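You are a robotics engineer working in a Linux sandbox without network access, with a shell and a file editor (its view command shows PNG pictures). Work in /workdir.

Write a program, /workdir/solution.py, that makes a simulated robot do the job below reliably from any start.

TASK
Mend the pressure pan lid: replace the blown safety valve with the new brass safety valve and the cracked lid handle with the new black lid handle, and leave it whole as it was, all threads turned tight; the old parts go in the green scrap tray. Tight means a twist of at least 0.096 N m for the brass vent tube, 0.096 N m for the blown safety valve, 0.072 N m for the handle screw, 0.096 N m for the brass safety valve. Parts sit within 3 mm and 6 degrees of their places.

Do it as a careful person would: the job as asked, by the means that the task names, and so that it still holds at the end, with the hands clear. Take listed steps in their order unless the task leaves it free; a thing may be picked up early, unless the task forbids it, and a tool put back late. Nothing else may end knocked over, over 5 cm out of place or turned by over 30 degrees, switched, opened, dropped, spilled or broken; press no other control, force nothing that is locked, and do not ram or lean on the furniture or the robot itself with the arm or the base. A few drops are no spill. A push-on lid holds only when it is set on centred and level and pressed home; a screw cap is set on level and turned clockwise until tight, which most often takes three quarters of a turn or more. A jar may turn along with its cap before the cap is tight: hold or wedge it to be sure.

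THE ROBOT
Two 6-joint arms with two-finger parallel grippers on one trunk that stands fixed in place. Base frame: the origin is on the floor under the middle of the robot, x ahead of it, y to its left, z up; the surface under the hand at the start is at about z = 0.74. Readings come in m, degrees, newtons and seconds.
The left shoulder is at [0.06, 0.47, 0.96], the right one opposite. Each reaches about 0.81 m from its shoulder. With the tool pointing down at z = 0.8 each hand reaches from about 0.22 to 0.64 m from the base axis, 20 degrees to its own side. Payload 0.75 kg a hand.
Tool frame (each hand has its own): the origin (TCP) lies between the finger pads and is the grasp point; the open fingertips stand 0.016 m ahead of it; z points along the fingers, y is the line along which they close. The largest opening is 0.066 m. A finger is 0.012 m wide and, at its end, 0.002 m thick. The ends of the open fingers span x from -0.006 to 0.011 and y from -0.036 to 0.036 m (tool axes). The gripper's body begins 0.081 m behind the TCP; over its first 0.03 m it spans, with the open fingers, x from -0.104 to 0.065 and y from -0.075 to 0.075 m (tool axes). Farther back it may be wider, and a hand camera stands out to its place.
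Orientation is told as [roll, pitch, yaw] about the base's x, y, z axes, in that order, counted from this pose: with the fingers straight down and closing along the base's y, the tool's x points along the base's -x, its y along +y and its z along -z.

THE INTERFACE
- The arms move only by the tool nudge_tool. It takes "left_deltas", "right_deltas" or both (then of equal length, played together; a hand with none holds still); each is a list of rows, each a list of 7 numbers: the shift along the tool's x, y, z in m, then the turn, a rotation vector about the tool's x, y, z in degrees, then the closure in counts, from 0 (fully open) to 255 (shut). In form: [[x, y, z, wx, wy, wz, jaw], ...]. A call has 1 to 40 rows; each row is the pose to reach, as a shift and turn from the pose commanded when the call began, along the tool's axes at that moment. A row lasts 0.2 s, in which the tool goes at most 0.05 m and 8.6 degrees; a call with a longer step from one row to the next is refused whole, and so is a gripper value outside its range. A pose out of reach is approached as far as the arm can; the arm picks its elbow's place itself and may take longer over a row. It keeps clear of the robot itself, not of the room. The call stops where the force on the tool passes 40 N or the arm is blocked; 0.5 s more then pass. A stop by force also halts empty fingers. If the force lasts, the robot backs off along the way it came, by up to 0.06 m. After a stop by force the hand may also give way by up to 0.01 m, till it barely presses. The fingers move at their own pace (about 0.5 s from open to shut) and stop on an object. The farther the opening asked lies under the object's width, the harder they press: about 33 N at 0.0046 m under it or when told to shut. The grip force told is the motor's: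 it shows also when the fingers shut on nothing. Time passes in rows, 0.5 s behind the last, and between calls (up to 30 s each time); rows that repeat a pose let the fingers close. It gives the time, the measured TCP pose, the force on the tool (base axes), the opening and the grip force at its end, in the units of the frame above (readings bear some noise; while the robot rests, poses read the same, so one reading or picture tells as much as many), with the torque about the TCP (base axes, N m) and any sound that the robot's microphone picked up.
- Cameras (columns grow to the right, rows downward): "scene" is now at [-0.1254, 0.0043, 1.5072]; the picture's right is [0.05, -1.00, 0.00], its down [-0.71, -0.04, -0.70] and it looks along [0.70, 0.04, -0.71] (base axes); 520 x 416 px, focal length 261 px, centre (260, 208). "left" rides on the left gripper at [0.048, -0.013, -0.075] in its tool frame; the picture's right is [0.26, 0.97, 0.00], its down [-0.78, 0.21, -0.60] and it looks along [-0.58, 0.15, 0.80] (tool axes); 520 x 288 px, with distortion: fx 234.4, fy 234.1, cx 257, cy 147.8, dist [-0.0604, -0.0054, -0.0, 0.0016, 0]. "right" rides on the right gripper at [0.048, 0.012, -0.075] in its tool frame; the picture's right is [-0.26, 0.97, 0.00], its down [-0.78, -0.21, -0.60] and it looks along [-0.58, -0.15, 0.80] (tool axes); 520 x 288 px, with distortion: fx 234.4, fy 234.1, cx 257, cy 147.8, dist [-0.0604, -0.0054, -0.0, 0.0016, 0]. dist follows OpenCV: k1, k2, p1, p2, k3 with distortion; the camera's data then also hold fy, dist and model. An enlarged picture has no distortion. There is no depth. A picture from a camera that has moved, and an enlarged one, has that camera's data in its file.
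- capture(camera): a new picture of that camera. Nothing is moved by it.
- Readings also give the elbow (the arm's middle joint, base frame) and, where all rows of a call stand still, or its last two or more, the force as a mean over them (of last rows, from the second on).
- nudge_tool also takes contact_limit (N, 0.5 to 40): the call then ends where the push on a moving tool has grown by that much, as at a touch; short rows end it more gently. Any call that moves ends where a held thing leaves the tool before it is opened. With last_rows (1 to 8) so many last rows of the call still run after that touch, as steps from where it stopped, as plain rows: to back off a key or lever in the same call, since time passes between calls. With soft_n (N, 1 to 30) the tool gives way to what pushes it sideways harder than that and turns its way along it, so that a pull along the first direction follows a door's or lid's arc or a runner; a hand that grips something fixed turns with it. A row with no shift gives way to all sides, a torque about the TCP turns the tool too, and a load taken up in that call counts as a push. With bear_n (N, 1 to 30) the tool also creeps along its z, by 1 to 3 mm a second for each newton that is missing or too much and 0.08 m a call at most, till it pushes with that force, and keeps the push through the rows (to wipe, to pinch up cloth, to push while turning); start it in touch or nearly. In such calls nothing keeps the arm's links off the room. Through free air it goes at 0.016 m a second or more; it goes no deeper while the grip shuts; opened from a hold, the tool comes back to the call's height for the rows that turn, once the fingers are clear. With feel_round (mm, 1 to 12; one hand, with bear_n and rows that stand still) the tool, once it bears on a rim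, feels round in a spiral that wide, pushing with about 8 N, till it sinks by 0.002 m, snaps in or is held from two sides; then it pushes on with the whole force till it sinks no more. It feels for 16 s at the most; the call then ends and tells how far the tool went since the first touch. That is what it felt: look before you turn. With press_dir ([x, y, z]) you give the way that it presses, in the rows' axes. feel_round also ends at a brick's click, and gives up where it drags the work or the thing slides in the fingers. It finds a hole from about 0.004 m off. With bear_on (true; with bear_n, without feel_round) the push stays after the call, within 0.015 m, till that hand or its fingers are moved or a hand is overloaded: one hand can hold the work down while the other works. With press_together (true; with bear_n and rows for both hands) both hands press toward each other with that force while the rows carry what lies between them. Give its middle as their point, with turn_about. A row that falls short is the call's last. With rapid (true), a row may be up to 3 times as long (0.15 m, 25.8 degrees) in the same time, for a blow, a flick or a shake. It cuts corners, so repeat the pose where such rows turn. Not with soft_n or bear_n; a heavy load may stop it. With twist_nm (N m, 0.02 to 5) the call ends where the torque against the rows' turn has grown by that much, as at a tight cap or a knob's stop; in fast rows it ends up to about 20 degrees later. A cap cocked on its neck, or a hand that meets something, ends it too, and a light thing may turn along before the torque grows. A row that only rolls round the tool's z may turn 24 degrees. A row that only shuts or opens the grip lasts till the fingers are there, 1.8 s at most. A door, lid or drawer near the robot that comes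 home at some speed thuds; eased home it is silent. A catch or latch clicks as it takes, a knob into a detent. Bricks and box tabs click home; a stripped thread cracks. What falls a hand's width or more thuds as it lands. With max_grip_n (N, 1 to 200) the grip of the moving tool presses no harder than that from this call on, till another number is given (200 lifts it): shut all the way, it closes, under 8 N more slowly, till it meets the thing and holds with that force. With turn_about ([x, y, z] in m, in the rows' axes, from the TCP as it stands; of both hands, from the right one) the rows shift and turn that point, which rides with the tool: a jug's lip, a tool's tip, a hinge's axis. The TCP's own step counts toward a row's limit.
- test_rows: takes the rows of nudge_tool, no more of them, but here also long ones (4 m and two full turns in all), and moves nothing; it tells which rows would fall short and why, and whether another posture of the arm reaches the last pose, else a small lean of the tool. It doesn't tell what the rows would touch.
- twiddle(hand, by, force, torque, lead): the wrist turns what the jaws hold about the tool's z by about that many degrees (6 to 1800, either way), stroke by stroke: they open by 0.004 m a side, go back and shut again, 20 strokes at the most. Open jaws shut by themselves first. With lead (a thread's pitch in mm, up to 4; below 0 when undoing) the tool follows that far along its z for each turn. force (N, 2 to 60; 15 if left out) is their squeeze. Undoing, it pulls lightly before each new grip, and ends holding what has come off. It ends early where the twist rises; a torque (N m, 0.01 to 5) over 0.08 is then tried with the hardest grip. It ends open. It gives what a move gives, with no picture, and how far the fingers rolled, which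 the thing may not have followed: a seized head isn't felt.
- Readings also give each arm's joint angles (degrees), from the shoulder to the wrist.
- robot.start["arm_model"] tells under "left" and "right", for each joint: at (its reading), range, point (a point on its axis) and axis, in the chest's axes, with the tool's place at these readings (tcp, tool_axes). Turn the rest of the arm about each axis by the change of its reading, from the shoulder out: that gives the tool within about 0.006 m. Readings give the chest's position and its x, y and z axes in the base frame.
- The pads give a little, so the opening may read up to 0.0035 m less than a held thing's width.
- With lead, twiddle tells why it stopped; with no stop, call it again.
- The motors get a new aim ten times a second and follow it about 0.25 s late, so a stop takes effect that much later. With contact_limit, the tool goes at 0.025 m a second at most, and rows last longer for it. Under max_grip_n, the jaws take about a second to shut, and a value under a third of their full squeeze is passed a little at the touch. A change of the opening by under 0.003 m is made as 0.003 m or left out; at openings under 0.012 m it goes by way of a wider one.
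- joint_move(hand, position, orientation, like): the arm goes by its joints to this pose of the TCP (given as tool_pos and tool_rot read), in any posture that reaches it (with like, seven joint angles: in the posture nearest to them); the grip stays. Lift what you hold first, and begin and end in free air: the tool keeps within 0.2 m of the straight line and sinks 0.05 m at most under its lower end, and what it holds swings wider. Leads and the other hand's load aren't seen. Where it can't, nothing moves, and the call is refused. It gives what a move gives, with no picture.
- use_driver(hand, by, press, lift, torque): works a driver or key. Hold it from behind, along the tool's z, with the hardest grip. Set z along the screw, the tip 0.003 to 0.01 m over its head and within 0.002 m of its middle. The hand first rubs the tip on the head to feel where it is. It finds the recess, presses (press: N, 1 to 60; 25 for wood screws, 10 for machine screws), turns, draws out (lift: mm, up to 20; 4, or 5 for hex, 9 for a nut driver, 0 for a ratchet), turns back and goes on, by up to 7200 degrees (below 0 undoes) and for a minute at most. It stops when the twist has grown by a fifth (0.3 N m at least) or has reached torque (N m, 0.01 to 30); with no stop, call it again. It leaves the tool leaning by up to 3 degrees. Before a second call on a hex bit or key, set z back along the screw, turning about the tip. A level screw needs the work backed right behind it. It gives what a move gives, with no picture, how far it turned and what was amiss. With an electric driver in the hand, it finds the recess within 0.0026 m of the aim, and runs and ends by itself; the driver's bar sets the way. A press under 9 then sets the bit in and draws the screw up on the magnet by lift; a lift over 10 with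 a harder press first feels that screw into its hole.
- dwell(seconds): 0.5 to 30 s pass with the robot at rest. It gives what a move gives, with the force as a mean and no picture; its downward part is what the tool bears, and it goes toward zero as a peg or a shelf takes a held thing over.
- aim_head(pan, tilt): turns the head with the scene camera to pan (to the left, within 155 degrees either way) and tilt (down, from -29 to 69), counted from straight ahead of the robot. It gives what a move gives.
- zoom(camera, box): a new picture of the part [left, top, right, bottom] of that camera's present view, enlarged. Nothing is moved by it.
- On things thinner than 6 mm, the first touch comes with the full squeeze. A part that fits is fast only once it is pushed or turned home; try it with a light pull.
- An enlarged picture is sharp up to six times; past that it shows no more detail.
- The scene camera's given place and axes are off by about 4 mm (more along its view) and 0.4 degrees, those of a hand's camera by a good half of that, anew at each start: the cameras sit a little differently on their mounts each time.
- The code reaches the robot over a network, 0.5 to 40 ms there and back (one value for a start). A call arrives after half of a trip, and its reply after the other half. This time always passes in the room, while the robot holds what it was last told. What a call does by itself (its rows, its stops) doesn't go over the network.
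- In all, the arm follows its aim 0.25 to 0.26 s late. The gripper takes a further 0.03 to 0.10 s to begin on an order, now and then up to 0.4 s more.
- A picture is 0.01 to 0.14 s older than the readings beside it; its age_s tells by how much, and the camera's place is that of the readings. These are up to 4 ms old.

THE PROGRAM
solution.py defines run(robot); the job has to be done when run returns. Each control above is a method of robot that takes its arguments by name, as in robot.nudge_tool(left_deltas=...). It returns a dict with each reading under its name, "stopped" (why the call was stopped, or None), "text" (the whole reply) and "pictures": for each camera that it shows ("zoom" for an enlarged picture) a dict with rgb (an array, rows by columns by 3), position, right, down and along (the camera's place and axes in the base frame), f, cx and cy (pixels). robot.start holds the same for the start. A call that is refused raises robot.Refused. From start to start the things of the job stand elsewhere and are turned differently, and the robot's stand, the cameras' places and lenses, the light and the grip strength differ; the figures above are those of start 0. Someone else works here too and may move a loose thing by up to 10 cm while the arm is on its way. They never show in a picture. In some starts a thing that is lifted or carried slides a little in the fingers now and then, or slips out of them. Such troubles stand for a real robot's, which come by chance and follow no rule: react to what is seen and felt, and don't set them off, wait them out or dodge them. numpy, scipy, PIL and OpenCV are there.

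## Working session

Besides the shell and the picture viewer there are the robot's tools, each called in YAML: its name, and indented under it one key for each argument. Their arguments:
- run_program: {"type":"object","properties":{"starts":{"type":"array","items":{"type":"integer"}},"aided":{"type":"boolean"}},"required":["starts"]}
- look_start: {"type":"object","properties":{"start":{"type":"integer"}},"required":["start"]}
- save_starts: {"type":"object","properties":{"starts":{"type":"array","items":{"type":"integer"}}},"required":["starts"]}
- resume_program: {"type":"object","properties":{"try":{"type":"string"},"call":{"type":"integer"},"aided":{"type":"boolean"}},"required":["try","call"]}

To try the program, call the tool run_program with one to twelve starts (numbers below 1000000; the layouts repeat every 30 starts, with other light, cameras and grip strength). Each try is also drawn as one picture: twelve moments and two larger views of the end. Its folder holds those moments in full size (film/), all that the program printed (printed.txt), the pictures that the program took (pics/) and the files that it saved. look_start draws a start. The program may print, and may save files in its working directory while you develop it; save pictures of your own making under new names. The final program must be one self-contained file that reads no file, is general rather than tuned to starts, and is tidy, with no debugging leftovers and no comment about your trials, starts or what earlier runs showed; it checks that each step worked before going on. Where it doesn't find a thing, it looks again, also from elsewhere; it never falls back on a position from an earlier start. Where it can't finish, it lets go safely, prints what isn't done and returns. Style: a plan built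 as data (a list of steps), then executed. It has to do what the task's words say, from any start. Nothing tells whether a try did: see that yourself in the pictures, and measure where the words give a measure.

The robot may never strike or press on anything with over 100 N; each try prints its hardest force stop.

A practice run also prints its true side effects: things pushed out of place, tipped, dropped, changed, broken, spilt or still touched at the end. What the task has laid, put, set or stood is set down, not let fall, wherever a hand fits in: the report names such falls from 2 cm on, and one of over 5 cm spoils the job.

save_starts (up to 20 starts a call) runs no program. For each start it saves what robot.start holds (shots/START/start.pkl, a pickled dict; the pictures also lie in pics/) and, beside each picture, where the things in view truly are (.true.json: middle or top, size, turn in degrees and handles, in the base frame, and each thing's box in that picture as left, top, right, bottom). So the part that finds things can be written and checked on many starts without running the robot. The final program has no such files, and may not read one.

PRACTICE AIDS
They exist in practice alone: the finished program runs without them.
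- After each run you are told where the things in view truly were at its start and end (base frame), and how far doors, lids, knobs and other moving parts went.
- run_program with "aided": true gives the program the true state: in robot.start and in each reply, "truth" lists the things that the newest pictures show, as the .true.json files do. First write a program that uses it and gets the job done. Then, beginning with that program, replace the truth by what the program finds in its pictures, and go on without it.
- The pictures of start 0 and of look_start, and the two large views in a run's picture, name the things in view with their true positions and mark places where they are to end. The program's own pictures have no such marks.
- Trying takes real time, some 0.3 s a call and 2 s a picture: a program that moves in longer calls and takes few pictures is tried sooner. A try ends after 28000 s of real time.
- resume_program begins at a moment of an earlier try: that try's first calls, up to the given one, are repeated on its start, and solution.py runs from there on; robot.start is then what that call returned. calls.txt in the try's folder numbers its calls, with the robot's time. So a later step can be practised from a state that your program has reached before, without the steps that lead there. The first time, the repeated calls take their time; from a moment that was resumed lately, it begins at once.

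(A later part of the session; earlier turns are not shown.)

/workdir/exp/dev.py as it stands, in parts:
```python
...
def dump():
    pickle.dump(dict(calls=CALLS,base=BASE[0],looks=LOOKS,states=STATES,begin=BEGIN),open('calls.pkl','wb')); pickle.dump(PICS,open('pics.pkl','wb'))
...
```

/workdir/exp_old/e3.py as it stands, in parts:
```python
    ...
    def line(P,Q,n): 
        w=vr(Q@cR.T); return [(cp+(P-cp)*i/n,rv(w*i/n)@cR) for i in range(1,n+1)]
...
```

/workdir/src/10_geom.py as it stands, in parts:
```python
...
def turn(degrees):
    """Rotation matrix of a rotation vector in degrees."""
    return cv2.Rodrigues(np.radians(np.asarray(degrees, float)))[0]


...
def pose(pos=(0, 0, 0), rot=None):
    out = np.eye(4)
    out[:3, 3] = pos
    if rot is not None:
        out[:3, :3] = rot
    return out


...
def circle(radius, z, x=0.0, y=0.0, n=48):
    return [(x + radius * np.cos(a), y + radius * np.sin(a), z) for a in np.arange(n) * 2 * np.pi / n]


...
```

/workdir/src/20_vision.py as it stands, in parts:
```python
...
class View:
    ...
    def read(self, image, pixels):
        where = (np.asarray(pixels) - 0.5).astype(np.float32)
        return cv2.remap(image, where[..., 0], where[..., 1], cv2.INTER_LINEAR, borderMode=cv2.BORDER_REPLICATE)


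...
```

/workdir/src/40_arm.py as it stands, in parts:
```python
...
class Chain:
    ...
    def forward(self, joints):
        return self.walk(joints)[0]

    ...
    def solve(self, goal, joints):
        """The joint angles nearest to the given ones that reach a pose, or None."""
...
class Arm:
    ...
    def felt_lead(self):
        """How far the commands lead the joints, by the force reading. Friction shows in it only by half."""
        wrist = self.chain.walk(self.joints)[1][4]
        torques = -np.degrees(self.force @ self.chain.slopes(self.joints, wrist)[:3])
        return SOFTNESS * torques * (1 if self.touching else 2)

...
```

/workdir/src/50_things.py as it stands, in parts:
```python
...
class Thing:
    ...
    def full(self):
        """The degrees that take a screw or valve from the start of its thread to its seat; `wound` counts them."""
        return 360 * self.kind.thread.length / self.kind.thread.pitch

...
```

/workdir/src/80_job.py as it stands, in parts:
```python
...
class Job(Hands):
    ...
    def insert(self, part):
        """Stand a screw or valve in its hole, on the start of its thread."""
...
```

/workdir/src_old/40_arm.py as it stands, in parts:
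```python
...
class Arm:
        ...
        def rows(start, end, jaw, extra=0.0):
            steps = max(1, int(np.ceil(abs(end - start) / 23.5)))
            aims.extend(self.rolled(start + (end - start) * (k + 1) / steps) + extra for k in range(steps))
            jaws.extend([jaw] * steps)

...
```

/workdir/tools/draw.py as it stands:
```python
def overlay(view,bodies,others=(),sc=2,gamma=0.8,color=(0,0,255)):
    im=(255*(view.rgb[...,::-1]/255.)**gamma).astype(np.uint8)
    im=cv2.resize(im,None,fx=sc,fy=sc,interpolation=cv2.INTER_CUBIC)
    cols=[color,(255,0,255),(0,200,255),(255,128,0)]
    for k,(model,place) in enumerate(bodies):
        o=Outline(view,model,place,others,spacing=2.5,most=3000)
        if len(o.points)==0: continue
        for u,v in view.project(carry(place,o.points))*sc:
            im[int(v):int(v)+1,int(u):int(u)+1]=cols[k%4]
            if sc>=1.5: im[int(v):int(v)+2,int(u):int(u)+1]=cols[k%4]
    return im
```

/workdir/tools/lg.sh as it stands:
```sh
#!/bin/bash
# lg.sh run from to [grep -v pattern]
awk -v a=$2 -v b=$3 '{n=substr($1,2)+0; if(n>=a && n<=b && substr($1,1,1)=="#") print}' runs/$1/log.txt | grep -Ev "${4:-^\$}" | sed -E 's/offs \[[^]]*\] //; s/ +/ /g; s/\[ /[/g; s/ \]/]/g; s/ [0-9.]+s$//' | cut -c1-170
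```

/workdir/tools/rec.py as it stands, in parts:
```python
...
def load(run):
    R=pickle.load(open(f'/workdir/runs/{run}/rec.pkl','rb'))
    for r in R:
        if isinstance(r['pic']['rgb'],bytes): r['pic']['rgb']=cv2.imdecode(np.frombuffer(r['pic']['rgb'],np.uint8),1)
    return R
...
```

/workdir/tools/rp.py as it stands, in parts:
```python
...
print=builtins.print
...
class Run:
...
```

```bash
cd /workdir && cat > /tmp/b.py <<'E'
import sys; sys.path.insert(0,'/workdir/tools')
from rp import *
def seq(s):
    R=Run(f'029_start{s}'); job=R.job; arm=job.left
    cmd=arm.chain.forward(arm.aim); qc=arm.aim.copy(); out=[]
    for n,c in enumerate(R.D['calls'],1):
        if c['control']!='nudge_tool' or 'left_deltas' not in c['args']: continue
        q0=arm.joints.copy(); rows=np.array(c['args']['left_deltas'])
        cmd=cmd@pose(rows[-1,:3],turn(rows[-1,3:6]))
        job.link.now=c['reply']; arm.read()
        q1=arm.chain.solve(cmd,arm.joints)
        if q1 is None: q1=arm.joints.copy()
        st=bool(c['reply']['stopped'])
        out.append(np.r_[n,len(rows),st,q1-arm.joints,arm.joints-q0,q1-qc,arm.felt_lead()[:3],c['reply']['left_torque'],arm.force]); qc=q1
        if st: qc=arm.joints+arm.felt_lead(); cmd=arm.chain.forward(qc)
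    return np.array(out)
D={s:seq(s) for s in (0,1,2,3,4,5,7,8,9,10,11,16)}
pickle.dump(D,open('/tmp/lead.pkl','wb'))
np.set_printoptions(precision=2)
for s in (5,9):
    A=D[s]
    for k in range(0,min(len(A),700),50): print(s,int(A[k,0]),np.median(A[k:k+50,3:9],0),A[k:k+50,3:9].std(0))
E
python3 /tmp/b.py | sed -E 's/ +/ /g'
```

```text
5 1 [-0.1 -0.46 0.08 0.21 -0.17 -0.01] [0.11 0.48 0.25 0.32 0.29 0.21]
5 103 [-0.13 -0.32 0.29 0.22 -0.22 -0.05] [0.1 0.41 0.15 0.17 0.19 0.28]
5 171 [-0.05 -0.73 0.34 0.31 -0.37 -0.06] [0.09 0.43 0.21 0.21 0.22 0.22]
5 237 [-0.02 -0.74 0.16 0.18 -0.17 -0.1 ] [0.06 0.41 0.12 0.13 0.13 0.23]
5 307 [-0.14 -0.63 0.09 0.18 -0.11 -0.01] [0.07 0.52 0.17 0.32 0.21 0.27]
5 382 [-0.29 -0.57 0.02 -0.49 -0.09 0.21] [0.13 0.64 0.22 0.44 0.26 0.33]
5 447 [-0.18 -0.65 0.09 -0.02 -0.09 0.07] [0.12 0.6 0.29 0.42 0.28 0.32]
5 577 [-0.07 -0.63 0.17 0.17 -0.1 -0.02] [0.06 0.54 0.24 0.13 0.17 0.25]
5 648 [-0.18 -0.39 0.02 0.04 -0.01 0.06] [0.12 0.61 0.31 0.42 0.29 0.31]
5 767 [-0.12 -0.64 0.11 0.22 -0.1 -0.1 ] [0.08 0.48 0.21 0.17 0.22 3.94]
5 839 [ 0.15 0.28 -0.19 -0.11 0.17 -0.37] [0.12 0.67 0.95 0.86 0.54 3.84]
5 915 [ 0.15 -0.21 0.63 0.11 -0.21 -0.79] [0.07 0.68 0.9 0.7 0.52 0.46]
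5 983 [ 0.15 -0.42 0.7 0.2 -0.25 -0.95] [0.07 0.61 0.23 0.18 0.22 0.19]
5 1055 [ 0.12 -0.43 0.65 0.16 -0.24 -0.89] [0.08 0.6 0.27 0.18 0.27 0.16]
9 1 [-0.02 0.04 0.34 0.09 -0.31 -0.03] [0.13 0.55 0.4 0.44 0.31 0.36]
9 103 [ 0.04 -0.1 0.21 0.09 -0.07 0.05] [0.06 0.39 0.2 0.16 0.25 0.24]
9 177 [ 0.07 -0.32 0.12 -0.09 0.02 0.1 ] [0.06 0.4 0.22 0.11 0.22 0.26]
9 251 [ 0.04 -0.46 0.27 -0.03 0.1 -0.05] [0.04 0.46 0.12 0.09 0.2 0.19]
9 317 [ 0.07 -0.41 0.35 -0.03 -0.05 -0.04] [0.09 0.31 0.23 0.12 0.2 0.24]
9 391 [-0.03 -0.48 0.26 -0.16 -0.03 0.14] [0.1 0.65 0.28 0.57 0.23 0.41]
9 461 [-0.05 -0.51 0.12 -0.96 -0.01 0.44] [0.11 0.7 0.37 0.53 0.32 0.31]
9 530 [ 0.02 -0.25 0.21 -0.09 -0.04 0.05] [0.14 0.53 0.31 0.23 0.2 0.28]
9 653 [ 0.05 -0.44 0.26 -0.1 -0.04 0.16] [0.24 0.72 0.41 0.57 0.34 0.33]
9 766 [ 0.18 -0.49 0.37 0.22 -0.04 0.05] [0.06 0.67 0.09 0.21 0.16 0.19]
9 828 [ 0.12 -0.52 0.24 0.22 -0.06 -0.01] [0.06 0.61 0.19 0.25 0.22 0.23]
9 888 [ 0.1 -0.44 0.21 -0.02 0.08 0.03] [0.09 0.52 0.22 0.21 0.21 0.25]
9 962 [ 0.16 0.09 0.19 0. 0.02 -0.81] [0.12 0.66 1.07 0.92 0.51 8.57]
9 1030 [ 0.16 -0.21 0.9 0.21 -0.23 -1.13] [0.07 0.75 1.11 0.71 0.64 0.43]
```

```bash
cd /workdir && cat > /tmp/c.py <<'E'
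import pickle,numpy as np,cv2
D=pickle.load(open('/tmp/lead.pkl','rb'))
im=np.full((3*260,6*260,3),255,np.uint8)
for r,(s,a,b) in enumerate(((1,82,900),(7,230,410),(11,756,1200))):
    A=D[s]; A=A[(A[:,0]>a)&(A[:,0]<b)&(A[:,1]<=4)]
    for j in range(6):
        o=np.array([j*260+130,r*260+130]); cv2.line(im,(o[0]-125,o[1]),(o[0]+125,o[1]),(200,200,200)); cv2.line(im,(o[0],o[1]-125),(o[0],o[1]+125),(200,200,200))
        cv2.rectangle(im,tuple(o-50),tuple(o+50),(230,230,200))
        for row in A:
            x,y=row[9+j],row[3+j]; still=abs(row[15+j])<0.03
            cv2.circle(im,(int(o[0]+np.clip(x*100,-125,125)),int(o[1]-np.clip(y*100,-125,125))),1,(0,160,0) if still else (0,0,255) if row[15+j]>0 else (255,0,0),-1)
cv2.imwrite('/workdir/view/a.png',im)
E
python3 /tmp/c.py
```

```text
(no output)
```

View /workdir/view/a.png

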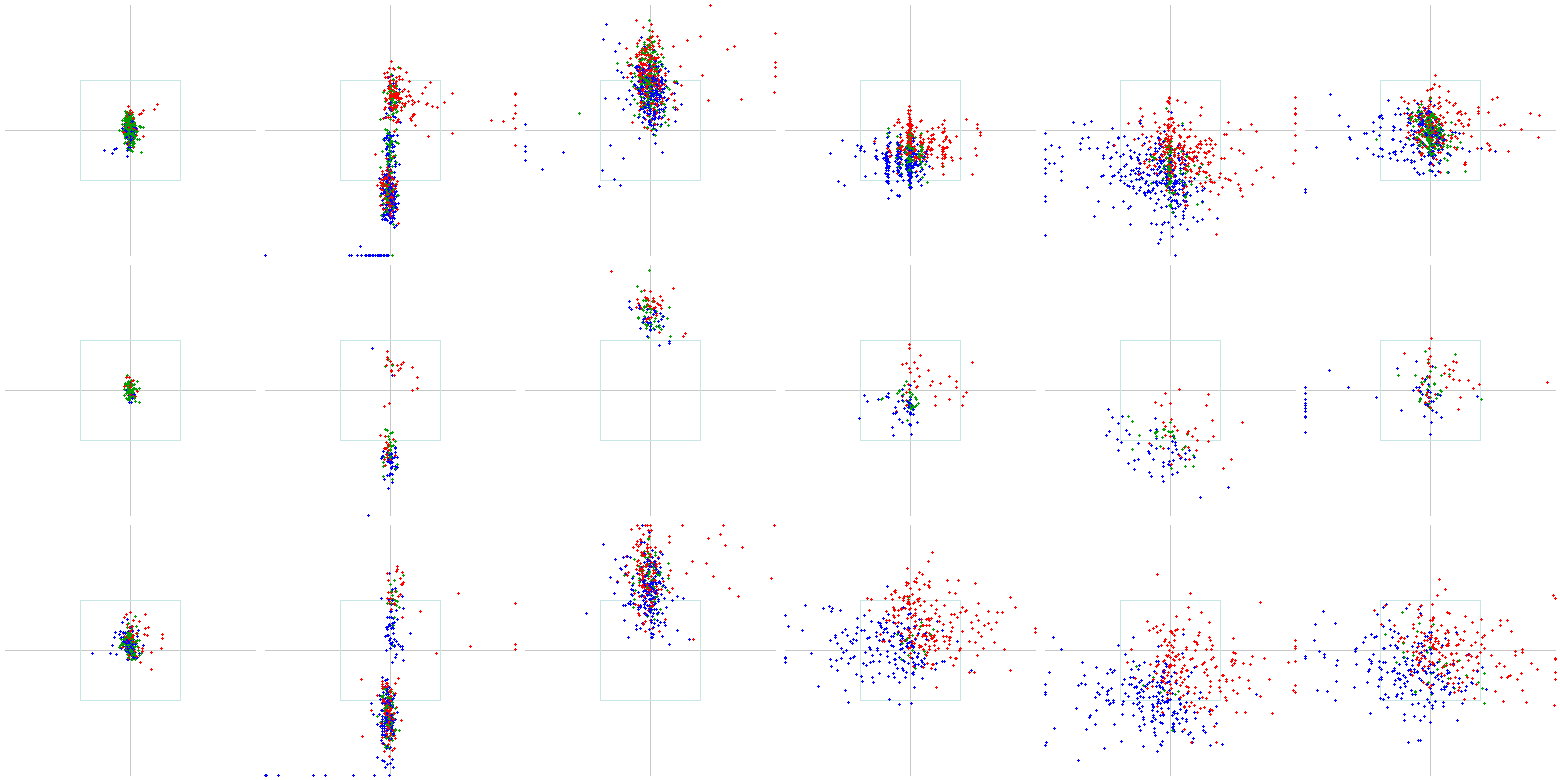

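```bash
cd /workdir && cat > /tmp/b.py <<'E'
import pickle,sys,numpy as np,re
for s in sys.argv[1:]:
    D=pickle.load(open(f'/workdir/runs/029_start{s}/calls.pkl','rb')); C=D['calls']
    steps=[(int(m[1]),int(m[2])) for m in re.finditer(r'#(\d+) STEP (\d+)',open(f'/workdir/runs/029_start{s}/log.txt').read())]
    print('==',s); rows={}
    for i,c in enumerate(C,1):
        t=c['reply'].get('truth') or []
        g=lambda n:[x for x in t if x['name']==n and 'centre' in x and x['centre'][2]<0.84]
        lid,h,gd=g('pressure pan lid'),g('black lid handle'),g('steel hand guard')
        st=[k for n,k in steps if n<i][-1]
        if st in(2,): h=g('cracked lid handle')
        if lid and h and gd and (st>=15 or st==2):
            L=np.array(lid[0]['centre'][:2]); a=np.radians(lid[0]['yaw']); Rm=np.array([[np.cos(a),np.sin(a)],[-np.sin(a),np.cos(a)]])
            rows.setdefault(st,[]).append(np.r_[Rm@(h[0]['centre'][:2]-L)*1e3,h[0]['yaw']-lid[0]['yaw'],Rm@(gd[0]['centre'][:2]-L)*1e3,gd[0]['yaw']-lid[0]['yaw'],gd[0]['tilt']])
    for st,r in rows.items():
        r=np.array(r); print(st,' | '.join(' '.join('%.1f'%x for x in p.mean(0)) for p in np.array_split(r,1 if st in(2,15,16) else 3) if len(p)))
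E
python3 /tmp/b.py 5 7 9 10
```

```text
== 5
2 132.4 -0.2 0.0 88.4 -0.3 0.0 0.0
15 132.0 -1.0 -0.8 88.2 -0.1 -0.9 0.0
16 132.1 -0.8 -0.2 89.0 -0.7 -0.2 0.0
17 132.0 -0.5 -0.6 88.5 0.5 -0.1 0.0 | 132.0 0.3 0.1 88.5 0.8 0.0 0.0 | 132.9 0.1 0.0 88.8 0.3 0.0 0.0
18 132.2 -1.5 -2.4 88.1 0.3 -2.5 0.0 | 132.3 -1.4 -2.3 88.1 0.3 -2.3 0.0 | 132.3 -1.7 -2.4 88.1 0.0 -2.4 0.0
19 132.1 -1.2 -2.0 87.6 0.3 -2.0 0.0 | 132.1 -1.7 -2.3 88.2 0.2 -2.3 0.0 | 132.1 -1.7 -2.1 87.9 0.4 -2.1 0.0
20 132.0 -1.8 -2.4 87.8 0.2 -2.4 0.0 | 131.9 -1.4 -2.2 88.1 0.1 -2.2 0.0 | 132.0 -1.7 -2.2 88.0 0.1 -2.2 0.0
21 132.0 -3.3 -3.0 88.0 -0.5 -3.0 0.0 | 132.0 -3.3 -3.0 88.0 -0.5 -3.0 0.0 | 132.0 -3.3 -3.0 88.0 -0.5 -3.0 0.0
== 7
2 132.4 -0.3 0.0 88.6 -0.4 0.0 0.0
15 132.0 -1.1 -0.3 87.9 -0.5 -0.2 0.0
16 132.1 0.6 0.5 88.7 -0.0 4.5 0.0
17 131.5 -0.1 -0.0 87.2 0.6 1.0 0.0 | 131.0 0.4 0.3 88.5 0.4 1.5 0.0 | 131.9 0.2 0.3 88.6 -0.4 0.8 0.0
18 132.0 0.3 -0.2 89.4 0.4 -0.2 0.0 | 131.9 0.5 -0.4 89.6 0.7 -0.4 0.0 | 132.1 -0.2 -1.0 90.0 0.2 -1.1 0.0
== 9
2 132.4 0.2 0.0 88.4 -0.1 0.0 0.0
15 132.0 0.4 1.0 88.2 0.1 1.5 0.0
16 132.0 0.4 1.0 87.8 -1.0 3.8 0.0
17 131.9 -0.2 0.0 88.5 -0.7 -0.1 0.0 | 131.7 0.9 0.9 88.8 0.9 0.5 0.0 | 131.7 1.3 1.8 88.4 0.4 -4.4 0.0
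18 131.6 0.5 0.7 88.6 0.1 -0.0 0.0 | 131.2 0.4 1.0 88.2 0.6 0.0 0.0 | 131.0 -0.1 0.6 87.9 0.6 0.0 0.0
== 10
2 132.5 0.1 0.0 88.5 0.1 0.0 0.0
15 132.4 1.4 0.9 88.3 0.3 1.9 0.0
16 132.0 1.0 0.1 88.6 0.7 0.6 0.0
17 132.7 -0.6 0.2 88.8 -0.3 0.2 0.0 | 132.0 -1.1 -1.2 87.6 -0.7 -0.2 0.0 | 131.6 0.0 0.5 88.4 -0.2 0.3 0.0
18 131.5 0.2 -0.1 89.3 -0.4 -0.7 0.0 | 131.4 0.5 -0.1 89.1 -0.4 -0.9 0.0 | 131.5 0.2 -0.1 89.3 -0.5 -1.1 0.0
```

```bash
cd /workdir && F='s/moved \[[^]]*\] //; s/(sight l lid [0-9.]+) n[0-9]+ w[01] \[[^]]*\]/\1/'; echo "== 7"; tools/lg.sh 029_start7 1734 1800 'guesses|travel|refit l new handle|refit l guard' | cut -c1-150 | sed -E "$F" | tail -32; echo "== 9"; tools/lg.sh 029_start9 1776 1830 'guesses|travel|refit l new handle|refit l guard' | cut -c1-150 | sed -E "$F" | tail -22
```

```text
== 7
#1752 line_up 7 [0.1 -0. -2.8 0.8 -0.1 0.1]
#1754 sink 2 left 1.7 xyz [345.7 26.9 793.8] F [0.2 -0.3 5.]
#1754 line_up 0 [0.3 -0.4 -1.7 0.7 -0.2 0.2]
#1756 sink 2 left 2.9 xyz [345.7 26.8 793.9] F [1.3 -1.8 8.3]
#1757 bear 0 xyz [345.7 26.8 794.] F [1.1 -1.8 0.3]
#1759 sight l lid 0.73 at 401 93 y-130.4 TRUE 396 82 760 y-134 t0
#1759 refit l inner screw 0.85 n211 w0 on lid [85. 0.6 53.] y15 t2 TRUE 344 29 785 y-132 t0
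#1760 grip l 0.02 20.2 0.2
#1761 plumb off -2.0 F [2. -2.6 -4.3]
#1761 settle 0 [0.4 -0.6 1. 0.5 -0.5 -0.2]
#1768 line_up 7 [-0.5 -0.3 -2.1 0.7 -0.1 0.2]
#1770 STOPPED stopped in row 1 (left hand): the force on the tool passed its limit at 40 N (the readings are from after the stop); the commanded pose 
#1770 >>> Setback in 'tighten the inner screw': the left arm stopped: stopped in row 1 (left hand): the force on the tool passed its limit at 40 N (th
#1771 bear 0 xyz [346.5 27.3 793.9] F [-0.5 1. -1.5]
#1772 grip l None 20.2 0.0
#1773 plumb off -0.1 F [4.8 -7.6 -3.2]
#1773 STEP 18 tighten the inner screw t 2478.3 real 3763
#1777 sight l lid 0.80 at 401 92 y-130.2 TRUE 395 82 760 y-134 t0
#1777 refit l inner screw 0.81 n226 w0 on lid [85. -0.1 53.1] y15 t2 TRUE 344 28 785 y-132 t0
#1779 settle 1 [-0.3 0.2 0. 0.1 0.1 -0.2]
#1781 sight l lid 0.74 at 401 93 y-130.1 TRUE 395 82 760 y-134 t0
#1781 refit l inner screw 0.74 n226 w0 on lid [85. -0.2 53.] y15 t1 TRUE 344 28 785 y-132 t0
#1783 line_up 2 [0.3 0.2 -9.8 -0.1 0.3 -0.]
#1784 plumb off 2.2 F [0.5 0.4 2.8]
#1790 line_up 6 [-0.4 0.8 -2.9 -0. 0.4 0.]
#1792 sink 2 left 0.8 xyz [345.4 26.8 793.5] F [-2.2 5.1 3.9]
#1794 sink 2 left 1.9 xyz [345.4 26.8 793.4] F [-4.3 7.8 4.5]
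#1795 bear 0 xyz [344.5 27.6 793.2] F [1.7 -2.7 -0.7]
#1797 sight l lid 0.71 at 401 94 y-130.0 TRUE 395 82 760 y-134 t0
#1797 refit l inner screw 0.77 n225 w0 on lid [85.3 0.3 53.8] y15 t1 TRUE 344 28 785 y-132 t0
#1798 line_up 1 [0.4 -0. -0.6 -0.8 0.1 0.1]
#1800 sink 2 left 1.5 xyz [345.2 27.9 793.1] F [-2. 3.6 6.2]
== 9
#1795 sink 2 left 2.6 xyz [396.2 102.7 792.8] F [-0.5 0.7 7.2]
#1796 bear 0 xyz [396.2 102.8 792.9] F [-0.5 0.3 1.1]
#1798 sight l lid 0.73 at 420 185 y-104.4 TRUE 415 173 760 y-107 t0
#1798 refit l inner screw 0.89 n225 w0 on lid [84.5 -2.2 53.4] y-35 t1 TRUE 393 101 785 y-81 t0
#1799 grip l 0.02 19.9 0.0
#1800 plumb off -0.4 F [6. -7.3 -4.7]
#1800 settle 0 [0.5 0.7 -0.6 -0.5 -0.2 -0.3]
#1801 line_up 1 [0.3 -0.2 -3.2 -0.8 -0. 0.]
#1802 plumb off 1.1 F [-1.3 2.4 2.1]
#1809 line_up 7 [0.1 0.6 -3.3 -0.6 0.1 -0.1]
#1811 sink 2 left 1.8 xyz [397.7 101.5 793.3] F [0.9 -0.6 2.5]
#1812 line_up 1 [-0.5 0.1 -1.7 -0.6 0.3 0.1]
#1814 sink 2 left 2.7 xyz [397. 102.9 793.] F [1.6 -2.1 7.]
#1815 bear 0 xyz [397.1 102.9 793.] F [5. -5.3 2.9]
#1817 sight l lid 0.71 at 420 185 y-104.5 TRUE 415 173 760 y-107 t0
#1817 refit l inner screw 0.85 n224 w0 on lid [84.5 -2.2 53.4] y-35 t1 TRUE 393 101 785 y-81 t0
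#1818 grip l 0.02 20.2 0.9
#1819 plumb off 3.6 F [4.4 -4. -4.7]
#1823 settle 4 [0.3 0.3 -0.4 0.2 0.1 0.1]
#1823 line_up 0 [0.3 0.3 -3.4 0.2 0.1 0.1]
#1824 plumb off 1.2 F [-1.8 2.1 1.5]
#1830 line_up 6 [-0.4 1.1 -3.3 0.4 0.4 0.1]
```

```bash
cd /workdir && F='s/moved \[[^]]*\] //; s/(sight l lid [0-9.]+) n[0-9]+ w[01] \[[^]]*\]/\1/'; echo "== 7"; tools/lg.sh 029_start7 1220 1630 'guesses|travel|refit l new handle|tray|settle|line_up|plumb|sight' | cut -c1-150 | sed -E "$F" | awk '/refit l guard/{g=$0;next} /refit.*on left/{h=$0;next} /sink/{c++; if(c<5||c%4==0){print g; print h; print}; next} /PUT/{c=0} {print}' | uniq | head -60
```

```text
== 7
#1220 STEP 15 stand the outer screw in its hole t 1724.8 real 2364
#1226 TAKE left outer screw cost 1.0 lean 1 open 23 tip [2.5 4.3 -2.] q [22. 22. 122. -0. 37. 24.]
#1220 refit l guard 0.80 n482 w0 on lid [-0.4 -0.1 0.] y0 t0 TRUE 337 26 801 y-134 t0

#1240 sink 1 left -0.6 xyz [378. 341.8 759.8] F [-0.8 0. 2.6]
#1241 grip l 0.0 8.0 33.4
#1243 PUT left outer screw lid [109.4 -0.2 56.8] 120 cost 1.0 lean 1 open 24 q [59. 44. 70. -2. 66. 109.]
#1256 refit l guard 0.86 n362 w0 on lid [-1. 0.1 0.] y0 t0 TRUE 337 26 801 y-134 t0
#1256 refit l outer screw 0.67 n214 w0 on left [6.4 -0.3 10.8] y-119 t2 TRUE 332 20 804 y155 t10
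#1262 sink 2 left 5.6 xyz [335.5 18.1 794.6] F [-5. 8. 5.4]
#1268 refit l guard 0.84 n351 w0 on lid [-1. -0. -0.] y0 t0 TRUE 337 26 801 y-134 t0
#1268 refit l outer screw 0.71 n213 w0 on left [6.7 0. 10.4] y-119 t1 TRUE 332 20 804 y155 t10
#1277 sink 2 left 6.2 xyz [335.8 18.2 795.1] F [-4.4 6.8 6.5]
#1268 refit l guard 0.84 n351 w0 on lid [-1. -0. -0.] y0 t0 TRUE 337 26 801 y-134 t0
#1281 refit l outer screw 0.76 n220 w0 on left [6.7 0.1 10.2] y-119 t0 TRUE 332 20 803 y156 t8
#1288 sink 2 left 6.3 xyz [335.7 18.2 795.2] F [-5.7 9.2 8.7]
#1268 refit l guard 0.84 n351 w0 on lid [-1. -0. -0.] y0 t0 TRUE 337 26 801 y-134 t0
#1292 refit l outer screw 0.76 n218 w0 on left [6.5 -0. 10.5] y-119 t1 TRUE 331 19 804 y156 t6
#1297 sink 2 left 6.0 xyz [336.4 18.9 795.] F [-1. -0.4 9.3]
#1349 refit l guard 0.83 n358 w0 on lid [-1.1 3.2 -0.] y-1 t0 TRUE 338 25 801 y-135 t0
#1349 refit l outer screw 0.84 n208 w0 on left [5.5 0. 11.8] y-119 t0 TRUE 330 21 803 y156 t0
#1358 sink 2 left 3.0 xyz [337.2 18.3 791.9] F [-3.9 5.4 5.6]
#1384 refit l guard 0.71 n348 w0 on lid [-1.9 4.8 -0.] y-2 t0 TRUE 338 28 801 y-134 t0
#1384 refit l outer screw 0.89 n208 w0 on left [5.4 0.1 12.] y-119 t0 TRUE 331 20 804 y156 t0
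#1396 sink 2 left 1.9 xyz [333. 19.9 780.3] F [-2.7 4.3 4.4]
#1397 bear 2 xyz [336.7 23.9 794.1] F [-2.2 3.7 -0.8]
#1398 grip l 0.0235 23.7 0.0
#1401 refit l outer screw 0.75 n228 w0 on lid [107.4 0.2 57.1] y119 t1 TRUE 329 20 790 y164 t0
#1401 STEP 16 stand the inner screw in its hole t 1942.1 real 2784
#1406 TAKE left inner screw cost 0.5 lean 1 open 23 tip [-1. 1.7 -2.] q [25. 17. 132. 1. 32. 117.]
#1423 grip l 0.0 8.0 33.1
#1425 PUT left inner screw lid [83.5 0.1 56.8] 60 cost 0.4 lean 1 open 23 q [56. 43. 74. -2. 64. 108.]
#1436 refit l guard 0.83 n256 w0 on lid [-0.1 -5.7 -0.] y3 t0 TRUE 335 26 801 y-131 t0
#1436 refit l inner screw 0.78 n203 w0 on left [2.3 0.1 11.8] y-59 t0 TRUE 345 38 806 y161 t3
#1442 sink 2 left 1.8 xyz [348. 38.1 790.8] F [-3. 3.7 1.9]
#1445 refit l guard 0.81 n253 w0 on lid [-0.3 -9. -0.] y5 t0 TRUE 335 28 801 y-129 t0
#1445 refit l inner screw 0.81 n208 w0 on left [2.4 0. 11.7] y-59 t0 TRUE 345 38 805 y162 t3
#1448 sink 2 left 3.9 xyz [350.2 37.5 792.9] F [-3. 3.5 6.1]
#1453 refit l guard 0.84 n257 w0 on lid [-0.4 -8.2 -0.] y4 t0 TRUE 335 27 801 y-130 t0
#1453 refit l inner screw 0.82 n215 w0 on left [2.6 0.2 11.4] y-59 t2 TRUE 346 39 805 y161 t2
#1459 sink 2 left 3.8 xyz [350.6 37.9 793.] F [2.4 -5.1 9.8]
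#1465 refit l guard 0.83 n249 w0 on lid [-0.5 -8.2 -0.] y4 t0 TRUE 335 27 801 y-130 t0
#1465 refit l inner screw 0.85 n222 w0 on left [2.5 0.2 11.5] y-59 t0 TRUE 346 38 805 y161 t2
#1469 sink 2 left 4.2 xyz [349.1 38.7 793.2] F [-4.9 7.6 8.1]
#1509 refit l guard 0.80 n251 w0 on lid [-0.9 -9.7 -0.] y5 t0 TRUE 335 28 801 y-130 t0
#1509 refit l inner screw 0.84 n222 w0 on left [2.5 0.1 11.5] y-59 t0 TRUE 346 39 805 y161 t2
#1515 sink 2 left 4.0 xyz [351.1 37.5 793.1] F [-4.4 7.1 5.]
#1554 refit l guard 0.81 n256 w0 on lid [-1.1 -7.8 -0.] y4 t0 TRUE 335 28 801 y-130 t0
#1554 refit l inner screw 0.87 n223 w0 on left [2.7 0.1 11.1] y-59 t0 TRUE 347 39 805 y161 t2
#1557 sink 2 left 2.5 xyz [347.5 39.1 791.6] F [-0.8 0.2 5.3]
#1598 >>> Setback in 'stand the inner screw in its hole': the inner screw does not go into its place
#1599 grip l 0.0 7.7 32.7
#1599 STEP 16 stand the inner screw in its hole t 2178.7 real 3214
#1599 PUT left inner screw lid [84.4 -0.7 56.8] 60 cost 0.5 lean 3 open 23 q [57. 41. 76. -2. 61. 107.]
#1610 refit l guard 0.86 n226 w0 on lid [-2. -4.5 -0.] y2 t0 TRUE 336 27 801 y-132 t0
#1610 refit l inner screw 0.84 n212 w0 on left [2.8 0. 10.9] y-59 t0 TRUE 346 37 804 y161 t2
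#1616 sink 1 left 0.3 xyz [348.9 38.6 789.5] F [-0.6 1.8 2.9]
#1610 refit l guard 0.86 n226 w0 on lid [-2. -4.5 -0.] y2 t0 TRUE 336 27 801 y-132 t0
#1610 refit l inner screw 0.84 n212 w0 on left [2.8 0. 10.9] y-59 t0 TRUE 346 37 804 y161 t2
#1619 sink 2 left 3.3 xyz [349.7 38. 782.6] F [-5. 7.8 3.1]
```

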